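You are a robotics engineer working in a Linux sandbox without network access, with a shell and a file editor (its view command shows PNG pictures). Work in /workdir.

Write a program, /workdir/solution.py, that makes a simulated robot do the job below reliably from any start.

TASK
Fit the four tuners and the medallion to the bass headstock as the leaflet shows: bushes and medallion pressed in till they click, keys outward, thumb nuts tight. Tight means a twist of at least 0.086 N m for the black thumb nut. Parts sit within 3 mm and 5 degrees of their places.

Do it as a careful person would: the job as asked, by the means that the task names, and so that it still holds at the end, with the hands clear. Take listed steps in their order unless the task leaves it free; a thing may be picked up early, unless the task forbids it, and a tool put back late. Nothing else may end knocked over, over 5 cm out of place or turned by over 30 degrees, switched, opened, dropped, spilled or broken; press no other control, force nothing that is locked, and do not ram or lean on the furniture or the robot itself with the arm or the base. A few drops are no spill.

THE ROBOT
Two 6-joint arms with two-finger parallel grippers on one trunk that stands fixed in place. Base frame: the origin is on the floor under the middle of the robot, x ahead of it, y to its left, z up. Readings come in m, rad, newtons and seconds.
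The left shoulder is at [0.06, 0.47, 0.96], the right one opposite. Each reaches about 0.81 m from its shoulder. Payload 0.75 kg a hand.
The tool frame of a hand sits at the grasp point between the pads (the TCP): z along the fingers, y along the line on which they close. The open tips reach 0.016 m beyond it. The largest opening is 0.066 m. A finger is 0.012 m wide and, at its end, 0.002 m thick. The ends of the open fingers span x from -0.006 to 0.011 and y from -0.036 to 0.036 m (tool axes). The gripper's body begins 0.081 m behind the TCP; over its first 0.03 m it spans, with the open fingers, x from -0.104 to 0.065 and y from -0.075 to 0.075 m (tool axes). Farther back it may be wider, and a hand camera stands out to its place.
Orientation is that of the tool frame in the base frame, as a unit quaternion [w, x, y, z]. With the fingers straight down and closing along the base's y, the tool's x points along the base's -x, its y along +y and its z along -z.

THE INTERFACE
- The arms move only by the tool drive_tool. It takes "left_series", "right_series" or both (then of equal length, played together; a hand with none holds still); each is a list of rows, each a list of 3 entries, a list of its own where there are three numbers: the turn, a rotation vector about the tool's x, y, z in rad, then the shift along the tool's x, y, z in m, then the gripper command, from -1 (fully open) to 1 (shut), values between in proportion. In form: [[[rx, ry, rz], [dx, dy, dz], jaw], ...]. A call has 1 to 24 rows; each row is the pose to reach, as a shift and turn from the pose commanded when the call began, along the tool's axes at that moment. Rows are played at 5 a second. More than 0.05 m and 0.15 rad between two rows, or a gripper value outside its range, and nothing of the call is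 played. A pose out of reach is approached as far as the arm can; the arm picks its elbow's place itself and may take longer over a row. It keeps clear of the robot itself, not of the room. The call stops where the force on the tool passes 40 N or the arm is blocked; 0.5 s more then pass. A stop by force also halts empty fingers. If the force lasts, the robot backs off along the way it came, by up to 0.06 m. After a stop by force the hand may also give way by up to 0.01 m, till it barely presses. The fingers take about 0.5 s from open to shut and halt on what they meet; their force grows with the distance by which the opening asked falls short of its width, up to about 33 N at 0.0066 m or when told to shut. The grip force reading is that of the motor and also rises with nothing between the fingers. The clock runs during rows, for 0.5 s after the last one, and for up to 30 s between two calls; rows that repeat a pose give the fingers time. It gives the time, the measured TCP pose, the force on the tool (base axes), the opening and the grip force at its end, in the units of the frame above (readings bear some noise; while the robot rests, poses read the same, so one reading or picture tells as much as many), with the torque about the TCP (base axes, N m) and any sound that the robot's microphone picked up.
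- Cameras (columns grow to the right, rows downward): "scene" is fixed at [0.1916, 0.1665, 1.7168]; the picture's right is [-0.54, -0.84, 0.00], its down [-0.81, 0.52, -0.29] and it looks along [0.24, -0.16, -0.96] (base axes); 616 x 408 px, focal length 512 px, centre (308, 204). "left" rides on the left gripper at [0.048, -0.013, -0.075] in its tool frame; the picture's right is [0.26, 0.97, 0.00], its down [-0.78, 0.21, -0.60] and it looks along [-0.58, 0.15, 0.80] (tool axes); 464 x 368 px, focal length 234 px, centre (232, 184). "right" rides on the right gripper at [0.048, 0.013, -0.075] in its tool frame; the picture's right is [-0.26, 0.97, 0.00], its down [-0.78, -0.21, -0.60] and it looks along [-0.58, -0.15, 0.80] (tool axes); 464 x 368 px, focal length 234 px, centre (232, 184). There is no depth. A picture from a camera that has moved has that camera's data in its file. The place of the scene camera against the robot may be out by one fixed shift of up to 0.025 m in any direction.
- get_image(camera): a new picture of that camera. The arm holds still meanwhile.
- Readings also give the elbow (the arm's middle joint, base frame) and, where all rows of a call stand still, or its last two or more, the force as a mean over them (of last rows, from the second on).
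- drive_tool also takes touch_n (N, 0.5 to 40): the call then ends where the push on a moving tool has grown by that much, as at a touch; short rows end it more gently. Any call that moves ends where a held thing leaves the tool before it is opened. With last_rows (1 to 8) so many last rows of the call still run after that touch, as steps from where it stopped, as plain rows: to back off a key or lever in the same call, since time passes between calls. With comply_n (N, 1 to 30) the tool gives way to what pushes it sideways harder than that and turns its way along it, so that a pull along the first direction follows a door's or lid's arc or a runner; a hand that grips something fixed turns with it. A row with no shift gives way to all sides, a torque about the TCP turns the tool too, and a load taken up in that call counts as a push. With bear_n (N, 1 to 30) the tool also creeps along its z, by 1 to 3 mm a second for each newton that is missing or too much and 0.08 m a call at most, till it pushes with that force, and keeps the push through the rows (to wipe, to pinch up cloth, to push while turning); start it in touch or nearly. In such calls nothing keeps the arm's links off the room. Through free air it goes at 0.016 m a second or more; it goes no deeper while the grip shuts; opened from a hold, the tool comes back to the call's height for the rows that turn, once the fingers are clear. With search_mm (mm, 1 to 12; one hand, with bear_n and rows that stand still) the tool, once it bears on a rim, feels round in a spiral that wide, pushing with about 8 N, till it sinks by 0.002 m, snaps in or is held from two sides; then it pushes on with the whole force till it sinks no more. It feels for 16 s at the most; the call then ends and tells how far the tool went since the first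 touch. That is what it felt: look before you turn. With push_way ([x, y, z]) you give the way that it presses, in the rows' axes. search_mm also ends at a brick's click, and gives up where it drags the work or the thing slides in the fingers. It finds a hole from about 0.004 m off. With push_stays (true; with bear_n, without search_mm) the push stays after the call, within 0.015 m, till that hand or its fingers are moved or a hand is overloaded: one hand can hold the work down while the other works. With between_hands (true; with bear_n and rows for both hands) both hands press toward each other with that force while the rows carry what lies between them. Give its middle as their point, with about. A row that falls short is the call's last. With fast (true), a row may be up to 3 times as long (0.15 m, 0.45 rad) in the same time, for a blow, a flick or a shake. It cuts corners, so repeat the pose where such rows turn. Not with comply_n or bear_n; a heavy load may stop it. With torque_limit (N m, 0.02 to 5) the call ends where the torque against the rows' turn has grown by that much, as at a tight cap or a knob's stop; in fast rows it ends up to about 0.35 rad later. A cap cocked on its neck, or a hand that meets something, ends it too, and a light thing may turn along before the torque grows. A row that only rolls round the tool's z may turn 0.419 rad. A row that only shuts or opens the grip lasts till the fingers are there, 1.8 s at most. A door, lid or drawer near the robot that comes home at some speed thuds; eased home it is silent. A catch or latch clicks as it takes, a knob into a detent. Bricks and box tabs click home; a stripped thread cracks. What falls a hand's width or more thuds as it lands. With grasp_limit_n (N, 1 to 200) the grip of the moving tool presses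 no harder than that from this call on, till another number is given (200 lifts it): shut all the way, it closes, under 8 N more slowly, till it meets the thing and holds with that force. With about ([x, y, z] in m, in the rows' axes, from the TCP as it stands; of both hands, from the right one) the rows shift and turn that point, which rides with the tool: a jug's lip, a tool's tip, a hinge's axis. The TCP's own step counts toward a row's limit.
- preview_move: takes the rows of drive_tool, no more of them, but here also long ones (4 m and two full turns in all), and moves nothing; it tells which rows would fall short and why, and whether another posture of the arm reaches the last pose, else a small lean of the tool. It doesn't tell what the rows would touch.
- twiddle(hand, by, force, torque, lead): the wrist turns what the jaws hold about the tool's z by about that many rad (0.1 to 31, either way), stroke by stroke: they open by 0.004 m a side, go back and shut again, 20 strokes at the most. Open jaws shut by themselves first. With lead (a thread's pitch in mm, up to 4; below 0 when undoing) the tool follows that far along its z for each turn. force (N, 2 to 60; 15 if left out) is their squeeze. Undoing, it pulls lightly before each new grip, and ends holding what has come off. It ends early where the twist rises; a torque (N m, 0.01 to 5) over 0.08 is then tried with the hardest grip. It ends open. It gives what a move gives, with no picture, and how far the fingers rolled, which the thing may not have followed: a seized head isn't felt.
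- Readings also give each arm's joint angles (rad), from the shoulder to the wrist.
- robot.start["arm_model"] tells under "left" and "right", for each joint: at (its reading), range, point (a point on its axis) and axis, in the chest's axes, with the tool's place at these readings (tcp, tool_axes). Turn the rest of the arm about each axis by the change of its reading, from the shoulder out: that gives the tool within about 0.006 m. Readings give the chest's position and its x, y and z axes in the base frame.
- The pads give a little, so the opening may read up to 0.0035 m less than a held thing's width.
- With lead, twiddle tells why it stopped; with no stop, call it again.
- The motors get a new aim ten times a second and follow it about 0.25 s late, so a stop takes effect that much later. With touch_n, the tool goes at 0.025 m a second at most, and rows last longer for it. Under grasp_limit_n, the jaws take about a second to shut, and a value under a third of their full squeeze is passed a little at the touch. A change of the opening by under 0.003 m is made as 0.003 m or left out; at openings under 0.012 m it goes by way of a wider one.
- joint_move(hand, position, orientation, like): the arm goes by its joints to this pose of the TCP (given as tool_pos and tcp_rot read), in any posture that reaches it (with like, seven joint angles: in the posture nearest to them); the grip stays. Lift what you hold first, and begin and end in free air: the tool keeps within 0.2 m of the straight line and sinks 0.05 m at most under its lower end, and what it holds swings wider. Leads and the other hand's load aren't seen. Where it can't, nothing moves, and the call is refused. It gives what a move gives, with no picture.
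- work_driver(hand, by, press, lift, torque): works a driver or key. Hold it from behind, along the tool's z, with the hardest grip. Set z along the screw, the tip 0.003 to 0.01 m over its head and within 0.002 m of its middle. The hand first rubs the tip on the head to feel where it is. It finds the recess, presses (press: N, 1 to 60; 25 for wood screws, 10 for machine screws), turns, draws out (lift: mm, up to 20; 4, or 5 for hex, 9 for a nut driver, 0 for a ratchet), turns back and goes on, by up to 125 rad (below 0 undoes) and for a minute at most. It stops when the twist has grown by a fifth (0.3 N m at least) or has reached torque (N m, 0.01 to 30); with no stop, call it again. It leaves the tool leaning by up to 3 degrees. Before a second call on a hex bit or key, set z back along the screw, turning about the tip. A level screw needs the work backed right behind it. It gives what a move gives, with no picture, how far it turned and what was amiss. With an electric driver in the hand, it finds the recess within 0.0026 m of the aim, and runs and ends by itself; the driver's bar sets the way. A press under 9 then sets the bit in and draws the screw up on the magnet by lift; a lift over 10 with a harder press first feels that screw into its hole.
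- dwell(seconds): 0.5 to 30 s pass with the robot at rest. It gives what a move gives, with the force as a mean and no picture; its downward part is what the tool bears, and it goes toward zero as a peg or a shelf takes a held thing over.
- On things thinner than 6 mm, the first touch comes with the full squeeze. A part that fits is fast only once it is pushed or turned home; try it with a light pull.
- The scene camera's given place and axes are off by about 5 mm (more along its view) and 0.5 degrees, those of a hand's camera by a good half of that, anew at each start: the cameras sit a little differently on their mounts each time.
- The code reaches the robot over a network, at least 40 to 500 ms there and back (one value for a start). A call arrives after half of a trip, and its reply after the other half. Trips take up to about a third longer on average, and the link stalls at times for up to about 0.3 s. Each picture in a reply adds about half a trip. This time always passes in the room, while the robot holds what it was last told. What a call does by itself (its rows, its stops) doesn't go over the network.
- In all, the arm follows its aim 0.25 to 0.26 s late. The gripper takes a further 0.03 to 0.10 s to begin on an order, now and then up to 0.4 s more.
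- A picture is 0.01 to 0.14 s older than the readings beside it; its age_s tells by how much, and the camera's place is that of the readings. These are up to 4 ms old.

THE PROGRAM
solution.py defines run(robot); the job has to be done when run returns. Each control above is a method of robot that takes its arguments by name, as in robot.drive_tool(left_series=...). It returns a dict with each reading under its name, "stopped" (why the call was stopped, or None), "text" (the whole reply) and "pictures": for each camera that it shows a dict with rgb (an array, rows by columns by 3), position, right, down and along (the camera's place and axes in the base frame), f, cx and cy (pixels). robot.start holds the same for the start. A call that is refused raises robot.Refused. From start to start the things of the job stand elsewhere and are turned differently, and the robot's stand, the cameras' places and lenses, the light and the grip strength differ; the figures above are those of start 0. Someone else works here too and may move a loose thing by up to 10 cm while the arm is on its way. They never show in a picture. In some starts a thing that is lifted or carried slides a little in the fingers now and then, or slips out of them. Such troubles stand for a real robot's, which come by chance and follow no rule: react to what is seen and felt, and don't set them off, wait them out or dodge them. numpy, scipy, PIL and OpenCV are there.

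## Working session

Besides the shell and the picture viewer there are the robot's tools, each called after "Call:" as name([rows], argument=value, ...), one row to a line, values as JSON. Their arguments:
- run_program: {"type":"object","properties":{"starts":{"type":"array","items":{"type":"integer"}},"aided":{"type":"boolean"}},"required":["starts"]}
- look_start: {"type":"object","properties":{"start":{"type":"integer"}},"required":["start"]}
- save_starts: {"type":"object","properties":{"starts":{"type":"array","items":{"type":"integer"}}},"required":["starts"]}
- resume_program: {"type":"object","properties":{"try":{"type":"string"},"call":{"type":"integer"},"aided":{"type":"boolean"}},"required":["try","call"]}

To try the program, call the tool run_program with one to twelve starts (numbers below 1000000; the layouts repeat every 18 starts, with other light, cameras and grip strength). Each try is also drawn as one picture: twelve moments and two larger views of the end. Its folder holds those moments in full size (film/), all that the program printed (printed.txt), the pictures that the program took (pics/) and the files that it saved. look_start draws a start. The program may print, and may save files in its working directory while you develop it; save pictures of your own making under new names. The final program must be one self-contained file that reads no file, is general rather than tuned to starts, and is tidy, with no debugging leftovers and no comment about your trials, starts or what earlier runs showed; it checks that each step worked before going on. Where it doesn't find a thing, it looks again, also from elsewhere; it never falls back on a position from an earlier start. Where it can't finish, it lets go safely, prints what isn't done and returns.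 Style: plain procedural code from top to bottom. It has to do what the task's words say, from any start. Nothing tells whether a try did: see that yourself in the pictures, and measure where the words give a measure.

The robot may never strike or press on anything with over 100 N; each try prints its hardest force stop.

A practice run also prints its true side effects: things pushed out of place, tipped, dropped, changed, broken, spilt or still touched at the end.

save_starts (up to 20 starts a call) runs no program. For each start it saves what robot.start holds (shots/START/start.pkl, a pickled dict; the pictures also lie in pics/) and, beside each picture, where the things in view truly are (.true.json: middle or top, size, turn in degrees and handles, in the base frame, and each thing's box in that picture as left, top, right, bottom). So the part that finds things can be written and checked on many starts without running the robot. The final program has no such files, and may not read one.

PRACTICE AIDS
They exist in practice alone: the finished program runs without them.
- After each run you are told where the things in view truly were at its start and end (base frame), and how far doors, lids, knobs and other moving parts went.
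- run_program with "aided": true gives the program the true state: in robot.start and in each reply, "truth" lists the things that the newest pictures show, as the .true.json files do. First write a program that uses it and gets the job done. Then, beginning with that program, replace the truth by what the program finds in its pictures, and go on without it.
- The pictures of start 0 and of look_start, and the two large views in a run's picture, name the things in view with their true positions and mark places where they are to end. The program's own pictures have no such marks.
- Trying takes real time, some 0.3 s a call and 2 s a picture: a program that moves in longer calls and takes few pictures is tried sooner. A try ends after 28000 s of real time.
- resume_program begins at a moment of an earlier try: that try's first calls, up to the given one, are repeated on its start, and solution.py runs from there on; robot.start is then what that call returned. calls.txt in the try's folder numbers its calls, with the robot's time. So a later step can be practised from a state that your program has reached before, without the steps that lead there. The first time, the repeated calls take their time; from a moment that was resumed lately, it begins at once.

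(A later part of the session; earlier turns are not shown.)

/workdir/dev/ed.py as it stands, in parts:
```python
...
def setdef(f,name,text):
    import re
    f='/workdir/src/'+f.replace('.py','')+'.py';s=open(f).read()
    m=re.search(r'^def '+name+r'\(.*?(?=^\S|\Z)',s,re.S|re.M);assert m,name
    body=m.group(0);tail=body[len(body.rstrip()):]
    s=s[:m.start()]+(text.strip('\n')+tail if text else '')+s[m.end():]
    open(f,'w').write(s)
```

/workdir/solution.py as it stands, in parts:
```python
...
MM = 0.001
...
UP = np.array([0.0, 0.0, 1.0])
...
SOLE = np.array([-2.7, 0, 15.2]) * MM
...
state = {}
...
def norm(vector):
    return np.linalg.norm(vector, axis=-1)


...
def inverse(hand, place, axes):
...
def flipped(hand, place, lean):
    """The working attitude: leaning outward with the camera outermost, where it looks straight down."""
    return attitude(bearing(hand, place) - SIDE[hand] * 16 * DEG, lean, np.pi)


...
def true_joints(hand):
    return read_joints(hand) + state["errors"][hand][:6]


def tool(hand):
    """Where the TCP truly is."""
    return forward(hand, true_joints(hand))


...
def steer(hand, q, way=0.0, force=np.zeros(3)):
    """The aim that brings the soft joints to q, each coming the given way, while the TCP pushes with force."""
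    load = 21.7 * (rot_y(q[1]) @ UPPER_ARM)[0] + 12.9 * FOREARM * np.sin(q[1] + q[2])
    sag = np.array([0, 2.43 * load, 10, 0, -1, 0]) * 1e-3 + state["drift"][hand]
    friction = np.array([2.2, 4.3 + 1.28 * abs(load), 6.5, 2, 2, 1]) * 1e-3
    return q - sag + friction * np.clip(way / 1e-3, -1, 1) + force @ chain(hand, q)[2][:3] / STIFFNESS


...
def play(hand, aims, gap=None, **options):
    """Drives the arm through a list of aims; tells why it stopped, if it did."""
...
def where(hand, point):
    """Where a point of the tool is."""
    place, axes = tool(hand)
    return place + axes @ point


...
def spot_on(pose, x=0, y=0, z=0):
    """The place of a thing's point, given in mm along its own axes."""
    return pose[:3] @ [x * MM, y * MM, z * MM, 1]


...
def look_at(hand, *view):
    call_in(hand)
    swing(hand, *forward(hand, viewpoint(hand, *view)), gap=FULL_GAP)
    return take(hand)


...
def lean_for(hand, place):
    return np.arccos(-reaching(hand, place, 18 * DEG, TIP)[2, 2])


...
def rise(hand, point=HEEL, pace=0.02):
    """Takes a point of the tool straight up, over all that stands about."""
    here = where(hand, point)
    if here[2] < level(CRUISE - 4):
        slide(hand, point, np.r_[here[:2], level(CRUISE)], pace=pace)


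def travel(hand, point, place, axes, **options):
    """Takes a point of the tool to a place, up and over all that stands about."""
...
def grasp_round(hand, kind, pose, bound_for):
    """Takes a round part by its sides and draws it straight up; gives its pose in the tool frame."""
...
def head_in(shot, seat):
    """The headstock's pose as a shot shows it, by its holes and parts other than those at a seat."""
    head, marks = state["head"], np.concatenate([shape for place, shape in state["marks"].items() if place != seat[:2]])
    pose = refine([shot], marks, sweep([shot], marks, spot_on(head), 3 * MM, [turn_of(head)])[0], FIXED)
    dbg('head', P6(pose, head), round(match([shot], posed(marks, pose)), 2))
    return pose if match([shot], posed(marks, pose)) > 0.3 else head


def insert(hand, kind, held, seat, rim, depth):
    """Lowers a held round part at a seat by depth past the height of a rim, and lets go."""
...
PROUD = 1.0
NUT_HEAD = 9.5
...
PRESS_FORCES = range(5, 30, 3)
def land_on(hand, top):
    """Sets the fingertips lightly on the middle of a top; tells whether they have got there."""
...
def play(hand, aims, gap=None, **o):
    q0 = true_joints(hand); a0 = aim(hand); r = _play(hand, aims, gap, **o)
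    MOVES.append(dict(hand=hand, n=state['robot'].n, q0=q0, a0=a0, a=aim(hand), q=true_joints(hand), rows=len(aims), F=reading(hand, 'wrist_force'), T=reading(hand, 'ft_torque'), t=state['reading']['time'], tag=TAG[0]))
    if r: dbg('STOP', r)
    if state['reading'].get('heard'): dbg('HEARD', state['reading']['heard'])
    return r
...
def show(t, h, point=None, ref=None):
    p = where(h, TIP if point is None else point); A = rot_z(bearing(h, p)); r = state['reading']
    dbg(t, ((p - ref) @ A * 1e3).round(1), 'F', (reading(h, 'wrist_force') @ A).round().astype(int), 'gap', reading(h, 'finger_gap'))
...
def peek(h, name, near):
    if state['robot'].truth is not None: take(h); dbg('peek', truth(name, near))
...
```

```bash
cd /workdir; ls; wc -l src/*; cat src/g_bush.py
```

```text
__pycache__
build.sh
dev
pics
runs
shots
solution.py
src
start0
v
  110 src/a_kin.py
  178 src/b_move.py
  199 src/c_see.py
  137 src/d_cal.py
  197 src/e_survey.py
  290 src/f_skill.py
  109 src/g_bush.py
  167 src/h_plate.py
   80 src/i_nut.py
   55 src/j_post.py
  153 src/m_job.py
   70 src/z_dev.py
 1745 total


# ---------------------------------------------------------------- pressing

PROUD = 1.0
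NUT_HEAD = 9.5
PEG_HEIGHT = 10
PRESS_FORCES = range(5, 30, 3)


def land_on(hand, top):
    """Sets the fingertips lightly on the middle of a top; tells whether they have got there."""
    for _ in range(4):
        settle(hand, SOLE, top + UP * 2.2 * MM, 0.6 * MM, 0.8 * MM)
        is_borne = feel_down(hand, SOLE, top, 2.7 * MM, 2) < 2.7 * MM
        show('over', hand, SOLE, top)
        if is_borne and norm((where(hand, SOLE) - top)[:2]) < 1.2 * MM:
            return True
        slide(hand, SOLE, where(hand, SOLE) + UP * 3 * MM)
    return False


def bear_down(hand, forces):
    """Pushes harder and harder, till a click or till the fingers skid, and lifts off."""
    clicks, q, start, axes = state["clicks"], true_joints(hand), where(hand, SOLE), tool(hand)[1]
    for force in forces:
        stopped = play(hand, [steer(hand, q, np.eye(6)[1], -UP * force)] * 2)
        slip = where(hand, SOLE) - start
        show('press %d' % force, hand, SOLE, start)
        if stopped or state["clicks"] > clicks or norm(slip[:2]) > 2 * MM or -slip[2] > 4 * MM:
            break
    peek(hand, 'bush', start)
    play(hand, [steer(hand, q)] + [steer(hand, inverse(hand, start + UP * 5 * MM - axes @ SOLE, axes))] * 2)


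def press_top(hand, top, forces, gap=0):
    """Presses on a solid top with the fingertips, so far apart."""
    travel(hand, SOLE, top + UP * 5 * MM, flipped(hand, top, lean_for(hand, top)), gap=gap)
    if land_on(hand, top):
        bear_down(hand, forces)
    rise(hand)


def press_home(seat, lift=0, gap=0):
    """Presses on what stands proud at a seat, or on what lies on that and is so many mm higher."""
    hand = state["at work"]
    head = head_in(look_at(hand, spot_on(state["head"], *seat), 0.135), seat)
    press_top(hand, spot_on(head, *seat) + UP * (PROUD + lift) * MM, PRESS_FORCES, gap)


def in_bush(seat):
    """The pose of a nut that lies in the bush at a seat."""
    return pose_at(spot_on(state["head"], *seat) + UP * NUT_HEAD * MM)


def press_bush(hand, punch, seat):
    """Lays the nut that is at punch in a bush and presses on it till the bush clicks."""
    clicks = state["clicks"]
    held = grasp_round(hand, "nut", punch, spot_on(state["head"], *seat))
    insert(hand, "nut", held, seat, seat[2] + PROUD, NUT_HEAD - 1)
    for _ in range(5):
        press_home(seat, NUT_HEAD, 8 * MM)
        if state["clicks"] > clicks:
            return
    print("A bush stands at its seat, but was not heard to click.")


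def put_on_peg(hand, held, home):
    """Stands a held nut where it was found."""
    foot = spot_on(home, z=-LENGTHS["nut"])
    for patience in range(8, 24, 3):
        hover(hand, "nut", held, foot + UP * PEG_HEIGHT * MM)
        held = check_hold(hand, take(hand), "nut", held)
        if feel_down(hand, spot_on(held, z=-LENGTHS["nut"]), foot, 0, patience, PUSHES["nut"]) > -3 * MM:
            set_gap(hand, NUT_GAP)
            state["loose"]["nut"].append(home)
            peek(hand, 'nut', foot)
            return rise(hand)
    raise RuntimeError("the nut does not go back onto its peg")


def find_punch(hand):
    """The pose of a nut that has been left in a bush, or None."""
    for pose in map(in_bush, SEATS["bush"]):
        shots = look_across(hand, spot_on(pose), 0.135)
        if is_loose("nut", shots, sight(shots, "nut", pose, 3 * MM)[0]):
            return pose
    return None


def press_bushes():
    """Presses the bushes home with a thumb nut for a punch: fingertips would skid off their thin rims."""
    to_do, hand, home = list(SEATS["bush"]), None, None
    for _ in range(6):
        try:
            let_go()
            punch = find_punch(hand) if hand else None
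            if punch is None:
                hand, home = next_part("nut", SEATS["nut"][0])
                punch = home
            while to_do:
                press_bush(hand, punch, to_do[0])
                mark("bush", to_do[0])
                punch = in_bush(to_do.pop(0))
            return put_on_peg(hand, grasp_round(hand, "nut", punch, spot_on(home)), home)
        except RuntimeError as mishap:
            print(f"Trouble with pressing the bushes: {mishap}")
            dbg('MISHAP', mishap)
    raise RuntimeError("the bushes could not be pressed home")
```

```bash
cd /workdir; cat src/m_job.py; cat build.sh; cat dev/final.py; cat dev/full.py; cat dev/ed.py
```

```text
# ---------------------------------------------------------------- the job

LEAST_SCORES = {"bush": 0.72, "plate": 0.58, "nut": 0.48, "post": 0.4, "medallion": 0.5}
MOST_PROUD = {"bush": 3, "plate": 1.8, "nut": 8.5, "post": 4.5, "medallion": 3}


def find_placed(kind, seat):
    """Looks at a seat; gives the pose of the part there against the pose that it should have, or None."""
    target = spot_on(seat_pose(seat, state["head"]), 15 * (kind == "plate"))
    shots = look_across(state["at work"], target + UP * max(level(8) - target[2], 0), 0.135)
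    goal = seat_pose(seat, head_in(shots[1], seat))
    pose, score = sight(shots, kind, goal, (15 if kind == "plate" else 3) * MM, range(0, 25 if kind == "post" else 10, 3))
    if kind == "post":
        score = 1 - sight(shots, "bush", pose_at(spot_on(goal, z=RIMS[kind] - seat[2])), 1.5 * MM)[1]
    dbg('placed', round(score, 2), truth(kind, spot_on(goal, 23 * (kind == 'plate'))))
    return np.linalg.inv(goal) @ pose if score > LEAST_SCORES[kind] else None


def square_up(seat):
    """Shuts the fingers gently on what stands askew at a seat, from a new side if it can; tells if anything is there."""
    place, point = spot_on(state["head"], *seat[:2], max(seat[2] - 3, 3.3)), (TIP + HEEL) / 2
    hand = min(HANDS, key=lambda hand: (max(lean_for(hand, place), 34 * DEG), hand == state["at work"]))
    look_at(hand, place, 0.15)
    travel(hand, point, place + UP * 2 * MM, flipped(hand, place, lean_for(hand, place)), gap=0.028)
    settle(hand, point, place, 0.6 * MM, 0.6 * MM)
    is_there = set_gap(hand, 0, grasp_limit_n=8) > 10 * MM
    dbg('NOTE square', is_there)
    set_gap(hand, 0.028, grasp_limit_n=200)
    rise(hand)
    return is_there


def is_seated(kind, seat):
    """Whether a part is at a seat; one that lies askew or has stuck there is set right first."""
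    for _ in range(3):
        offset = find_placed(kind, seat)
        if offset is None and kind in ("plate", "post"):
            return False
        if offset is not None and (norm(offset[:2, 3]) < 1.7 * MM and offset[2, 3] < MOST_PROUD[kind] * MM
                                   and (kind != "plate" or abs(turn_of(offset)) < 4 * DEG)):
            break
        dbg('NOTE askew')
        if kind == "plate":
            call_in(PLATE_HAND)
            pose = seat_pose(seat, state["head"]) @ offset
            lay_plate(PLATE_HAND, seat, grasp_plate(PLATE_HAND, pose, final_plate_grip(PLATE_HAND, seat)))
        elif kind == "post":
            press_top(state["at work"], spot_on(seat_pose(seat, state["head"]) @ offset), (5, 9))
        elif not square_up(seat):
            return False
    return True


def let_go():
    """Frees the working hand; what it still carries goes back to where it was taken."""
    hand, taken = state["at work"], state.pop("taken at", None)
    if taken and is_holding(hand):
        place, axes = taken
        slide(hand, TIP, np.r_[where(hand, TIP)[:2], level(CRUISE + 50)])
        travel(hand, TIP, np.r_[place[:2], level(CRUISE + 50)], axes)
        slide(hand, TIP, place, axes)
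    if state["gap"][hand] == 0:
        set_gap(hand, reading(hand, "finger_gap") + 10 * MM)
    rise(hand)


def fit(kind, seat, is_empty=True):
    """Brings a part to a seat and makes it fast; after a mishap it looks how things stand and goes on from there.

    Tells whether the part is known to be fast, as one that stands at its seat but never clicks is not.
    """
    clicks, presses = state["clicks"] + (kind == "medallion"), 0
    for _ in range(14):
        try:
            let_go()
            if is_empty or not is_seated(kind, seat):
                is_empty, state["turned"] = False, 0.0
                (put_plate if kind == "plate" else put_round)(kind, seat)
                continue
            if kind in ("post", "medallion") and state["clicks"] < clicks:
                presses += 1
                press_home(seat)
            if screw_down(seat) if kind == "nut" else kind in ("bush", "plate") or state["clicks"] >= clicks:
                return True
            if presses >= 6:
                return False
        except RuntimeError as mishap:
            print(f"Trouble with a {kind}: {mishap}")
            dbg('MISHAP', mishap)
    raise RuntimeError(f"a {kind} could not be fitted")


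def persist(step, *arguments):
    """Does a step, and does it again after a mishap."""
    for tries_left in (2, 1, 0):
        try:
            return step(*arguments)
        except RuntimeError:
            dbg('MISHAP in persist')
            if not tries_left:
                raise


def withdraw():
    """Lets go and takes the working hand clear of the bench."""
    if "head" in state:
        let_go()
    call_in(other_than(state["at work"]))


def begin(robot):
    state.clear()
    state.update({"robot": robot, "reading": robot.start, "clicks": 0, "at work": HANDS[0], "told": {}, "side slack": {},
                  "gap": dict.fromkeys(HANDS, FULL_GAP),
                  "errors": {hand: np.zeros(12) for hand in HANDS}, "drift": {hand: np.zeros(6) for hand in HANDS},
                  "loose": {kind: [] for kind in SEATS}, "marks": dict(HOLE_RINGS), "free spots": [], "failed grasps": []})


def run(robot):
    begin(robot)
    to_do = [(kind, seat) for kind in SEATS for seat in SEATS[kind]]
    try:
        for hand in HANDS:
            reset_aim(hand)
        for hand in HANDS:
            persist(park, hand)
        persist(find_headstock)
        checkpoint('survey')
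        persist(survey, {kind: len(SEATS[kind]) for kind in LENGTHS}, SHOULDER["right"])
        while to_do:
            kind, seat = to_do[0]
            checkpoint(kind)
            if kind == "nut":
                fit("plate", min(SEATS["plate"], key=lambda hole: norm(np.subtract(hole, seat))), is_empty=False)
            if not fit(kind, seat):
                print(f"A {kind} stands at its seat, but was not heard to click.")
            if kind != "plate":
                mark(kind, seat, PROUD * (kind == "bush"))
            if seat == SEATS["bush"][-1]:
                checkpoint('punch')
                press_bushes()
            to_do.pop(0)
        print("All parts are at their seats.")
        dbg('DONE')
    except (RuntimeError, robot.Refused) as mishap:
        print(f"Stopped: {mishap}. Not fitted: {', '.join(kind for kind, _ in to_do)}.")
        dbg('GAVE UP', mishap)
    try:
        persist(withdraw)
    except (RuntimeError, robot.Refused) as mishap:
        print(f"A hand could not be taken clear: {mishap}.")
#!/bin/bash
cd /workdir; cat src/[a-y]_*.py src/z_dev.py > dev/lib.py; cp dev/lib.py solution.py; cat >> solution.py
import glob,re
s=''.join(open(f).read().strip('\n')+'\n\n\n' for f in sorted(glob.glob('/workdir/src/[a-y]_*.py')))
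s=re.sub(r'^ *(dbg|show|peek|checkpoint)\(.*\n|^ *if .*: dbg\(.*\n|^ *(LOG|TAG)\[.*\n','',s,flags=re.M)
s=re.sub(r'\n{4,}','\n\n\n',s).rstrip('\n')+'\n'
open('/workdir/solution.py','w').write(s)
compile(s,'solution.py','exec')
import ast,builtins
t=ast.parse(s); defined=set(dir(builtins))
used={n.id for n in ast.walk(t) if isinstance(n,ast.Name) and isinstance(n.ctx,ast.Load)}
top=set()
for n in t.body:
    if isinstance(n,ast.FunctionDef): top.add(n.name)
    elif isinstance(n,(ast.Import,ast.ImportFrom)): top|={a.asname or a.name for a in n.names}
    else: top|={m.id for m in ast.walk(n) if isinstance(m,ast.Name) and isinstance(m.ctx,ast.Store)}
for f in t.body:
    if isinstance(f,ast.FunctionDef):
        loc={m.id for m in ast.walk(f) if isinstance(m,ast.Name) and isinstance(m.ctx,ast.Store)}|{m.arg for m in ast.walk(f) if isinstance(m,ast.arg)}|{m.name for m in ast.walk(f) if isinstance(m,(ast.FunctionDef,ast.ExceptHandler))}
        u={m.id for m in ast.walk(f) if isinstance(m,ast.Name) and isinstance(m.ctx,ast.Load)}
        if u-loc-top-defined: print('undefined',f.name,u-loc-top-defined)
        if loc-u-{f.name,'_',None}: print('unused local',f.name,loc-u-{f.name,'_',None})
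print('unused',top-used,'lines',s.count('\n'),'long',[i+1 for i,l in enumerate(s.split('\n')) if len(l)>125])

def sub(f,*pairs):
    f='/workdir/src/'+f.replace('.py','')+'.py';s=open(f).read()
    for a,b in zip(pairs[::2],pairs[1::2]):
        assert a in s,(f,a)
        s=s.replace(a,b)
    open(f,'w').write(s)
def setdef(f,name,text):
    import re
    f='/workdir/src/'+f.replace('.py','')+'.py';s=open(f).read()
    m=re.search(r'^def '+name+r'\(.*?(?=^\S|\Z)',s,re.S|re.M);assert m,name
    body=m.group(0);tail=body[len(body.rstrip()):]
    s=s[:m.start()]+(text.strip('\n')+tail if text else '')+s[m.end():]
    open(f,'w').write(s)
```

```bash
cd /workdir; cat src/b_move.py src/f_skill.py
```

```text
# ---------------------------------------------------------------- moving

def listen(reply):
    """Counts the parts that are heard to click home, less those that pop out."""
    heard = str(reply.get("heard"))
    state["clicks"] += ("snap" in heard or "click" in heard) - ("pop" in heard)
    return reply


def note(reply):
    state["reading"] = listen(reply)


def reading(hand, name):
    return np.array(state["reading"][f"{hand}_{name}"])


def read_joints(hand):
    """The joint angles, refined by the finer reading of the TCP's pose."""
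    q = np.delete(reading(hand, "joint angles"), 2) * JOINT_SIGNS[hand]
    place, axes, jacobian = chain(hand, q)
    read_axes = Rotation.from_quat(np.roll(reading(hand, "tcp_rot"), -1)).as_matrix()
    miss = np.r_[reading(hand, "tool_pos") - place, rotvec(read_axes @ axes.T)]
    weighted = jacobian.T * np.repeat([100, 1], 3)
    return q + np.linalg.solve(weighted @ jacobian + np.eye(6), weighted @ miss)


def true_joints(hand):
    return read_joints(hand) + state["errors"][hand][:6]


def tool(hand):
    """Where the TCP truly is."""
    return forward(hand, true_joints(hand))


def aim(hand):
    """The true joint angles that the arm was last told to take."""
    return inverse(hand, *state["told"][hand]) + state["errors"][hand][:6]


def steer(hand, q, way=0.0, force=np.zeros(3)):
    """The aim that brings the soft joints to q, each coming the given way, while the TCP pushes with force."""
    load = 21.7 * (rot_y(q[1]) @ UPPER_ARM)[0] + 12.9 * FOREARM * np.sin(q[1] + q[2])
    sag = np.array([0, 2.43 * load, 10, 0, -1, 0]) * 1e-3 + state["drift"][hand]
    friction = np.array([2.2, 4.3 + 1.28 * abs(load), 6.5, 2, 2, 1]) * 1e-3
    return q - sag + friction * np.clip(way / 1e-3, -1, 1) + force @ chain(hand, q)[2][:3] / STIFFNESS


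def jaw_for(hand):
    return float(np.clip(1 - 2 * state["gap"][hand] / FULL_GAP, -1, 1))


def reset_aim(hand):
    """Tells the arm to stay where it is, so that its aim is known again; where it may not, it backs off first."""
    robot = state["robot"]
    for _ in range(6):
        place, axes = state["told"][hand] = forward(hand, steer(hand, read_joints(hand)))
        orientation = np.roll(Rotation.from_matrix(axes).as_quat(), 1)
        try:
            return note(robot.joint_move(hand=hand, position=place.tolist(), orientation=orientation.tolist()))
        except robot.Refused:
            shift = (0.01 * UP + 0.02 * (SHOULDER[hand] - place)) @ axes
            note(robot.drive_tool(**{f"{hand}_series": [[[0, 0, 0], shift.tolist(), jaw_for(hand)]]}))
    raise RuntimeError(f"the {hand} arm is stuck")


def stride(hand, a, b, pace):
    """How many rows it takes from one set of joint angles to another."""
    if np.allclose(a[:5], b[:5]):
        return abs(a[5] - b[5]) / 0.4
    (start, frame), (place, axes) = forward(hand, a), forward(hand, b)
    return max(norm(place - start) / pace, norm(rotvec(frame.T @ axes)) / 0.14)


def play(hand, aims, gap=None, **options):
    """Drives the arm through a list of aims; tells why it stopped, if it did."""
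    if gap is not None:
        state["gap"][hand] = gap
    jaw, poses = jaw_for(hand), []
    for a, b in zip([aim(hand)] + aims, aims):
        count = int(stride(hand, a, b, 0.047)) + 1
        poses += [forward(hand, q - state["errors"][hand][:6]) for q in np.linspace(a, b, count + 1)[1:]]
    for first in range(0, len(poses), 24):
        (start, frame), batch = state["told"][hand], poses[first:first + 24]
        rows = [[rotvec(frame.T @ axes).tolist(), (frame.T @ (place - start)).tolist(), jaw] for place, axes in batch]
        note(state["robot"].drive_tool(**{f"{hand}_series": rows}, **options))
        state["told"][hand] = batch[-1]
        stopped = state["reading"]["stopped"]
        if stopped:
            for either in sorted(HANDS, key=lambda either: either != hand):
                reset_aim(either)
            return stopped
    return None


def follow(hand, path, pace, learning=0.0, push=0.0, **options):
    """Follows path, which gives true joint angles for 0 to 1, in rows no longer than pace, and rests at its end.

    In free air, the share learning of what the joints miss goes into later aims. In touch, it bears down with push.
    """
    count = int(4.2 * max(stride(hand, path(s), path(s + 0.25), pace) for s in (0, 0.25, 0.5, 0.75))) + 1
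    stations = [path(s) for s in np.linspace(0, 1, count + 1)]
    aims = [steer(hand, b, (b - a) * count, -UP * push) for a, b in zip(stations, stations[1:])]
    stopped = play(hand, aims + [aims[-1], steer(hand, stations[-1], 0, -UP * push)], **options)
    if stopped:
        raise RuntimeError(stopped)
    if norm(tool(hand)[0] - forward(hand, stations[-1])[0]) > 0.02:
        reset_aim(hand)
        raise RuntimeError(f"the {hand} hand is not where it was sent")
    lesson = learning * np.clip(true_joints(hand) - stations[-1], -0.006, 0.006)
    state["drift"][hand] = np.clip(state["drift"][hand] + lesson, -0.01, 0.01)


def lowest_tip(hand, q):
    """The height of the lower fingertip at the joint angles q, were the fingers wide open."""
    place, axes = forward(hand, q)
    return (place + axes @ TIP)[2] - abs(axes[2, 1]) * FULL_GAP / 2


def swing(hand, place, axes, **options):
    """Goes to a pose by the joints, in a slight arc, so that the fingers don't dip on the way."""
    start, goal = true_joints(hand), inverse(hand, place, axes)
    first, last = lowest_tip(hand, start), lowest_tip(hand, goal)
    arc = 0.012 * min(abs(goal - start).max(), 1)**2

    def path(s):
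        q = start + (goal - start) * s
        dip = first + (last - first) * s + arc * np.sin(np.pi * s) - lowest_tip(hand, q)
        q[1] += max(dip, 0) / chain(hand, q)[2][2, 1]
        return q

    follow(hand, path, 0.044, 0.15, **options)


def where(hand, point):
    """Where a point of the tool is."""
    place, axes = tool(hand)
    return place + axes @ point


def slide(hand, point, place, axes=None, pace=0.012, **options):
    """Takes a point of the tool to a place in a straight line, while the tool turns to axes."""
    here, now = where(hand, point), tool(hand)[1]
    turn = np.zeros(3) if axes is None else rotvec(axes @ now.T)

    def path(s):
        frame = rot(turn * s) @ now
        return inverse(hand, here + (place - here) * s - frame @ point, frame)

    follow(hand, path, pace, **options)


def nudge(hand, point, shift, turn=0.0, **options):
    """Shifts a point of the tool a little by the shoulder and the wrist alone, which step the finest."""
    q = true_joints(hand)
    _, axes, jacobian = chain(hand, q)
    moves = jacobian[:3] + np.cross(jacobian[3:].T, axes @ point).T
    change, used = np.zeros(6), [1, 3, 4, 5]
    change[used] = np.linalg.solve(np.vstack([moves, jacobian[5]])[:, used], np.r_[shift, turn])
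    change /= max(abs(change).max() / 0.12, 1)
    follow(hand, lambda s: q + change * s, 0.004, **options)


def settle(hand, point, place, within, height, tries=8):
    """Nudges a point of the tool till it is about within a distance of a place and a height of its level."""
    for leeway in np.linspace(1, 1.7, tries):
        miss = place - where(hand, point)
        if norm(miss[:2]) < within * leeway and abs(miss[2]) < height * leeway:
            break
        nudge(hand, point, miss, learning=0.25)


def set_gap(hand, gap, **options):
    play(hand, [aim(hand)], gap, **options)
    return float(reading(hand, "finger_gap"))


# ---------------------------------------------------------------- finding the parts
# A round part's pose is that of the middle of its top. Heights are in mm over the headstock's face.

TOPS = {"bush": -20, "nut": -7.5, "post": 8, "medallion": -22.5, "plate": -42.2}
LENGTHS = {"bush": 13.7, "nut": 19, "post": 49, "medallion": 10.5}
SHAPES = {"bush": np.r_[ring(7.0, DARK), ring(8.3, BRIGHT)],
          "nut": np.r_[ring(2.65, DARK, count=20), ring(8.2, ANY)],
          "post": np.r_[ring(5.05, ANY, count=20), ring(10.9, BRIGHT, count=37)],
          "medallion": np.r_[ring(7.8, DARK), ring(9.4, BRIGHT)],
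          "plate": PLATE}
STUDS = HOLES + np.sign(HOLES[:, :1]) * [0, STUD_OFFSET]
SEATS = {"bush": [(*hole, 2.9) for hole in HOLES[[2, 0, 3, 1]]],
         "plate": [(*hole, 1.8) for hole in HOLES],
         "nut": [(*stud, 22) for stud in STUDS[[0, 2, 1, 3]]],
         "post": [(*hole, 11.5) for hole in HOLES[[2, 0, 3, 1]]],
         "medallion": [(*MEDALLION_HOLE, 3.8)]}
PLATE_HAND = "left"
ALL_TURNS = np.arange(-180, 180, 3) * DEG
BENCH_VIEWS = [(x, y, 25) for y in range(-280, 300, 105) for x in (-170, -70, 30, 120) if x < 0 or y > x + 100]
BENCH_VIEWS += [(190, 210, 50)]
FIXED = np.r_[MM, MM, 0.1 * MM, 0.01 * DEG, 0.01 * DEG, 0.2 * DEG]
AFLOAT = np.r_[3 * MM, 3 * MM, 2 * MM, 0.05 * DEG, 0.05 * DEG, 5 * DEG]
HELD = np.r_[2 * MM, 2 * MM, 1 * MM, 2 * DEG, 2 * DEG, 3 * DEG]


def level(height):
    """The z of a height over the headstock's face."""
    return state["head"][2, 3] + height * MM


def seat_pose(seat, head):
    """The pose that a part should have at a seat; a plate has its key outward."""
    return head @ pose_at(np.array(seat) * MM, rot_z(np.pi * (seat[0] < 0)))


def has_colours(kind, shot, pose):
    """Whether the rings round a pose are in view and coloured like the top of such a part."""
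    points = np.array([posed(ring(radius, ANY), pose)[:, 0] for radius in (1.2, 5.5, 7.6, 10.5, 13)])
    pixels = project(shot, camera(shot), points)
    if not sample(clear_view(shot), pixels[:2], cv2.INTER_NEAREST).all():
        return False
    colours = np.median(sample(shot["rgb"], pixels), 1) + 1
    core, face, rim, edge, ground = np.log(colours @ BRIGHT)
    blue = np.log(colours[:, 2] / colours[:, 0])
    enamelled = blue[1] > 0.2 and blue[1] > blue[0] + 0.2 and core > face
    return {"bush": rim > max(face, edge) + 0.05 and not enamelled,
            "nut": face > core + 0.35 and abs(blue[1]) < 0.35,
            "post": min(core, rim) > ground + 0.05,
            "medallion": enamelled,
            "plate": True}[kind]


def is_loose(kind, shots, pose):
    """Whether some shots show a part at a pose that is not one of its seats."""
    place = spot_on(np.linalg.inv(state["head"]) @ pose)[:2] / MM
    return (norm(np.array(SEATS[kind])[:, :2] - place).min() > 14
            and match(shots, posed(SHAPES[kind], pose)) > (0.5 if kind == "nut" and len(shots) > 1 else 0.6)
            and any(has_colours(kind, shot, pose) for shot in shots))


def find_all(kind, shot, centre, radius):
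    """The loose parts of a kind that a shot shows round a place, each with how well it fits."""
    finds = []
    for pose in sweep([shot], SHAPES[kind], centre, radius, ALL_TURNS if kind == "plate" else (0.0,), 8):
        pose = refine([shot], SHAPES[kind], pose)
        on_head = (abs(spot_on(np.linalg.inv(state["head"]) @ pose)[:2]) < [45 * MM, 95 * MM]).all()
        if is_loose(kind, [shot], pose) and not on_head:
            finds.append((match([shot], posed(SHAPES[kind], pose)), pose))
    return finds


def sight(shots, kind, pose, radius, lifts=(0,)):
    """The pose of a part near a given one, lifted by one of so many mm, that matches some shots best, and how well."""
    shape = SHAPES[kind]
    turns = turn_of(pose) + ALL_TURNS[abs(ALL_TURNS) <= radius * 40 * (kind == "plate")]
    finds = [refine(shots, shape, sweep(shots, shape, spot_on(pose) + UP * lift * MM, radius, turns)[0],
                    AFLOAT if len(shots) > 1 else RESTING) for lift in lifts]
    scores = [match(shots, posed(shape, find)) for find in finds]
    dbg('sight%d' % len(shots), P6(finds[np.argmax(scores)], pose), round(max(scores), 2))
    return finds[np.argmax(scores)], max(scores)


def survey(wanted, start):
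    """Looks the bench over, from a place outward, till it has seen the wanted number of each kind of part."""
    finds = {kind: [] for kind in wanted}
    for shift, distance in ((0, 0.22), (50, 0.2)):
        views = [(spot_on(state["head"], x + shift / 2, y + shift, -30), lean * DEG) for x, y, lean in BENCH_VIEWS]
        for target, lean in sorted(views, key=lambda view: (view[0][1] * start[1] < 0, norm(view[0] - start))):
            shot = look_at(HANDS[int(target[1] < 0)], target, distance, lean)
            middle = (camera(shot)[0] + target) / 2
            for kind in wanted:
                finds[kind] += find_all(kind, shot, np.r_[middle[:2], level(TOPS[kind])], 0.7 * distance)
                parts = state["loose"][kind] = []
                for _, pose in sorted(finds[kind], key=lambda find: -find[0]):
                    if all(norm(spot_on(pose) - spot_on(other)) > 0.015 for other in parts):
                        parts.append(pose)
            if all(len(state["loose"][kind]) >= count for kind, count in wanted.items()):
                dbg('SURVEY', {k: [P6(p, state["head"])[:2].round().astype(int).tolist() for p in state["loose"][k]] for k in wanted})
                return


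def lean_for(hand, place):
    return np.arccos(-reaching(hand, place, 18 * DEG, TIP)[2, 2])


def is_by_head(pose):
    return norm((spot_on(pose) - spot_on(state["head"]))[:2]) < 0.115


def rank(pose):
    """Sorts the parts, near ones first; one by the headstock goes as soon as there is a free spot to turn it on."""
    return is_by_head(pose) != bool(state["free spots"]), norm(spot_on(pose) - SHOULDER["left"])


def next_part(kind, seat):
    """Picks a loose part for a seat and takes a close look at it; gives the hand for it and its pose."""
    count = len(SEATS[kind]) - SEATS[kind].index(seat)
    start = spot_on(state["head"])
    for _ in range(5):
        if len(state["loose"][kind]) < count:
            survey({kind: count}, start)
        if len(state["loose"][kind]) < count and kind == "plate":
            seek_tucked_plate(PLATE_HAND)
        if not state["loose"][kind]:
            break
        state["loose"][kind].sort(key=rank)
        pose = state["loose"][kind].pop(0)
        start = spot_on(pose)
        hand = min([PLATE_HAND] if kind == "plate" else HANDS,
                   key=lambda hand: max(lean_for(hand, start), lean_for(hand, spot_on(state["head"], *seat))))
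        shots = look_across(hand, spot_on(pose, 20), 0.17) if kind == "plate" else look_across(hand, start, 0.15)
        pose = sight(shots, kind, pose, 0.012, (0,) if kind == "plate" else (0, -5, -10))[0]
        if is_loose(kind, shots, pose):
            return hand, moved(pose, np.r_[UP * np.clip(level(TOPS[kind]) - pose[2, 3], -3 * MM, 3 * MM) / 2, 0, 0, 0])
        dbg('GONE', kind, start)
    raise RuntimeError(f"no loose {kind} is to be seen")


# ---------------------------------------------------------------- handling

CRUISE = 34
GRIP_DEPTHS = {"bush": 4.9, "nut": 7, "post": 7, "medallion": 4}
PUSHES = {"bush": 6, "nut": 2.5, "post": 3, "medallion": 2.5}
RIMS = {"bush": 0, "nut": STUD_HEIGHT, "post": 2.9, "medallion": 0}
DEPTHS = {"bush": 4.3, "nut": 4.2, "post": 15, "medallion": 3.8}


def tool_pose(hand):
    return pose_at(*tool(hand))


def rise(hand, point=HEEL, pace=0.02):
    """Takes a point of the tool straight up, over all that stands about."""
    here = where(hand, point)
    if here[2] < level(CRUISE - 4):
        slide(hand, point, np.r_[here[:2], level(CRUISE)], pace=pace)


def travel(hand, point, place, axes, **options):
    """Takes a point of the tool to a place, up and over all that stands about."""
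    change = inverse(hand, place - axes @ point, axes) - true_joints(hand)
    if norm((place - where(hand, point))[:2]) > 0.02 or abs(change).max() > 0.7:
        rise(hand, point)
        swing(hand, np.r_[place[:2], max(place[2], level(CRUISE))] - axes @ point, axes, **options)
    slide(hand, point, place, axes, 0.016, **options)


def feel_down(hand, point, place, depth, patience, force=1.5, turn=lambda: 0.0):
    """Pecks round a place with a point of the tool till it sinks below it by depth; gives how far it sank."""
    lowest, misses, axes = -np.inf, 0, tool(hand)[1]
    miss = place - where(hand, point)
    while miss[2] < depth and norm(rotvec(tool(hand)[1] @ axes.T)[:2]) < 5 * DEG:
        if miss[2] > lowest + 0.7 * MM:
            lowest, misses = miss[2], max(misses - 1, 0) * (miss[2] > -MM)
            step, push = -2.5 * MM * UP, 0
        elif misses < patience:
            misses += 1
            radius = 0.35 * MM * np.sqrt(max(misses - 3, 0)) * (miss[2] < 3.6 * MM)
            step, push = rot_z(2.4 * misses)[:, 0] * radius - 0.7 * MM * UP, min(0.7 + misses, force)
        else:
            break
        nudge(hand, point, miss * [1, 1, 0] + step, turn(), push=push)
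        miss = place - where(hand, point)
        show('peck', hand, point, place)
    if norm(rotvec(tool(hand)[1] @ axes.T)[:2]) > 3 * DEG: dbg('NOTE tilted', rotvec(tool(hand)[1] @ axes.T) / DEG)
    return miss[2]


def shut(hand):
    state["taken at"] = where(hand, TIP), tool(hand)[1]
    set_gap(hand, 0, grasp_limit_n=200)


def is_holding(hand):
    return state["gap"][hand] == 0 and reading(hand, "finger_gap") > 2 * MM


def check_hold(hand, shot, kind, held):
    """Measures how a thing sits in the fingers."""
    if not is_holding(hand):
        raise RuntimeError(f"the {kind} is not in the fingers")
    pose = refine([shot], SHAPES[kind], tool_pose(hand) @ held, HELD if kind == "plate" else RESTING, (8, 5, 3, 2, 1.5))
    dbg('hold', P6(pose, tool_pose(hand) @ held), round(match([shot], posed(SHAPES[kind], pose)), 2), 'tilt', round(tilt_of(pose) / DEG, 1), 'gap', shot['gap'], truth(kind, spot_on(pose)))
    return np.linalg.inv(tool_pose(hand)) @ pose


def grasp_round(hand, kind, pose, bound_for):
    """Takes a round part by its sides and draws it straight up; gives its pose in the tool frame."""
    lean = max(lean_for(hand, spot_on(pose)), lean_for(hand, bound_for + UP * 5 * MM))
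    axes = flipped(hand, spot_on(pose), lean)
    dbg('FETCH', kind, hand, 'lean', round(lean / DEG))
    travel(hand, TIP, spot_on(pose, z=12), axes, gap=0.034)
    pose, score = sight([take(hand)], kind, pose, 0.007)
    if score < 0.45:
        raise RuntimeError(f"the {kind} has been moved")
    goal = spot_on(pose, z=-GRIP_DEPTHS[kind])
    slide(hand, TIP, goal, axes, 0.008)
    settle(hand, TIP, goal, 0.6 * MM, 0.7 * MM)
    show('at', hand, TIP, goal)
    shut(hand)
    held = check_hold(hand, take(hand), kind, np.linalg.inv(tool_pose(hand)) @ pose)
    rise(hand, spot_on(held, z=-LENGTHS[kind]), 0.008)
    show('held', hand, TIP, goal)
    return held


def hover(hand, kind, held, place):
    """Brings a held round part upright, with its foot just over a place."""
    travel(hand, spot_on(held, z=-LENGTHS[kind]), place + UP * 4 * MM, flipped(hand, place, np.arccos(-held[2, 2])))


def take_anew(hand, kind, held, seat):
    """Stands a part that may have swung between the pads on the headstock's face and takes it again."""
    middle = spot_on(state["head"])
    hover(hand, kind, held, middle)
    feel_down(hand, spot_on(held, z=-LENGTHS[kind]), middle, 0, 2)
    set_gap(hand, 0.028)
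    rise(hand)
    return grasp_round(hand, kind, pose_at(middle + UP * LENGTHS[kind] * MM), spot_on(state["head"], *seat))


def mark(kind, seat, proud=0.0):
    """Notes a round part at a seat, so many mm proud of it, as a mark by which the headstock is seen."""
    state["marks"][seat[:2]] = posed(SHAPES[kind], seat_pose(seat, pose_at(UP * proud * MM)))


def head_in(shot, seat):
    """The headstock's pose as a shot shows it, by its holes and parts other than those at a seat."""
    head, marks = state["head"], np.concatenate([shape for place, shape in state["marks"].items() if place != seat[:2]])
    pose = refine([shot], marks, sweep([shot], marks, spot_on(head), 3 * MM, [turn_of(head)])[0], FIXED)
    dbg('head', P6(pose, head), round(match([shot], posed(marks, pose)), 2))
    return pose if match([shot], posed(marks, pose)) > 0.3 else head


def insert(hand, kind, held, seat, rim, depth):
    """Lowers a held round part at a seat by depth past the height of a rim, and lets go."""
    place, depth = spot_on(state["head"], *seat[:2], rim), depth * MM
    for attempt, share in enumerate((0.85, 0.8, 0.8, 0.75, 0.7, 0.7, 0.6, 0.6, 0.5)):
        try:
            if kind == "post":
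                hover(hand, kind, held, place)
                held = check_swing(hand, check_hold(hand, take(hand), kind, held), 0 if attempt else 3.5 * DEG)
            elif kind == "bush" and attempt:
                held = take_anew(hand, kind, held, seat)
            hover(hand, kind, held, place)
            shot = take(hand)
            held, place = check_hold(hand, shot, kind, held), spot_on(head_in(shot, seat), *seat[:2], rim)
            if kind == "post":
                sunk = lower_post(hand, held, place, attempt)
            else:
                sunk = feel_down(hand, spot_on(held, z=-LENGTHS[kind]), place, depth, 10 + 3 * attempt, PUSHES[kind])
            askew = norm((where(hand, spot_on(check_hold(hand, take(hand), kind, held))) - place)[:2])
            dbg('askew %.1f' % (askew / MM))
            if sunk > share * depth and (kind != "bush" or askew < 1.3 * MM / share):
                set_gap(hand, shot["gap"] + 8 * MM)
                return rise(hand)
        except RuntimeError:
            dbg('MISHAP in insert')
            if not is_holding(hand):
                raise
    raise RuntimeError(f"the {kind} does not go in")


def put_round(kind, seat):
    hand, pose = next_part(kind, seat)
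    insert(hand, kind, grasp_round(hand, kind, pose, spot_on(state["head"], *seat)), seat, RIMS[kind], DEPTHS[kind])
```

```bash
cd /workdir/dev; cat > /tmp/e.py <<'EOF'
from ed import *
setdef('g_bush','bear_down','''
def bear_down(hand, forces):
    """Pushes harder and harder, till a click or till the fingers skid, and lifts off; gives how far they slid."""
    clicks, q, start, axes = state["clicks"], true_joints(hand), where(hand, SOLE), tool(hand)[1]
    for force in forces:
        stopped = play(hand, [steer(hand, q, np.eye(6)[1], -UP * force)] * 2)
        slip = where(hand, SOLE) - start
        show('press %d' % force, hand, SOLE, start)
        if stopped or state["clicks"] > clicks or norm(slip[:2]) > 2 * MM or -slip[2] > 4 * MM:
            break
    peek(hand, 'bush', start)
    play(hand, [steer(hand, q)] + [steer(hand, inverse(hand, start + UP * 5 * MM - axes @ SOLE, axes))] * 2)
    return slip * [1, 1, 0]
''')
setdef('g_bush','press_top','''
def press_top(hand, top, forces, gap=0):
    """Presses on a solid top with the fingertips, so far apart; gives how far they slid on it."""
    travel(hand, SOLE, top + UP * 5 * MM, flipped(hand, top, lean_for(hand, top)), gap=gap)
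    slip = bear_down(hand, forces) if land_on(hand, top) else np.zeros(3)
    rise(hand)
    return slip
''')
setdef('g_bush','press_home','''
def press_home(seat, offset=0.0, gap=0):
    """Presses on what stands proud at a seat, or at an offset from that; gives how far the fingers slid."""
    hand = state["at work"]
    head = head_in(look_at(hand, spot_on(state["head"], *seat), 0.135), seat)
    return press_top(hand, spot_on(head, *seat) + UP * PROUD * MM + offset, PRESS_FORCES, gap)
''')
setdef('g_bush','press_bush','''
def press_bush(hand, punch, seat):
    """Lays the nut that is at punch in a bush and presses on it till the bush clicks."""
    clicks, shift = state["clicks"], np.zeros(3)
    held = grasp_round(hand, "nut", punch, spot_on(state["head"], *seat))
    insert(hand, "nut", held, seat, seat[2] + PROUD, NUT_HEAD - 1)
    for _ in range(8):
        slip = press_home(seat, UP * NUT_HEAD * MM + shift, 8 * MM)
        if state["clicks"] > clicks:
            return
        shift = np.clip(shift - 0.4 * slip, -MM, MM)
    print("A bush stands at its seat, but was not heard to click.")
''')
EOF
PYTHONPATH=. python /tmp/e.py; cd ..; grep -n "press_home\|press_top" src/*.py; python dev/final.py; ./build.sh < dev/full.py; python -c "import ast;ast.parse(open('solution.py').read())"; tail -5 solution.py
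```

```text
src/g_bush.py:37:def press_top(hand, top, forces, gap=0):
src/g_bush.py:45:def press_home(seat, offset=0.0, gap=0):
src/g_bush.py:49:    return press_top(hand, spot_on(head, *seat) + UP * PROUD * MM + offset, PRESS_FORCES, gap)
src/g_bush.py:63:        slip = press_home(seat, UP * NUT_HEAD * MM + shift, 8 * MM)
src/m_job.py:50:            press_top(state["at work"], spot_on(seat_pose(seat, state["head"]) @ offset), (5, 9))
src/m_job.py:84:                press_home(seat)
unused {'run'} lines 1629 long []
def observer(h='right'):
    p = np.array([0.47, -0.06, 0.87]) if h == 'right' else np.array([0.44, 0.17, 0.86])
    R = attitude(bearing(h, p) + SIDE[h] * -0.6, 22 * DEG, 0); swing(h, p + [-0.05, 0.08 * SIDE[h], 0.1], R); swing(h, p, R)
def tilt_of(pose): return np.arccos(np.clip(pose[2, 2], -1, 1))
```

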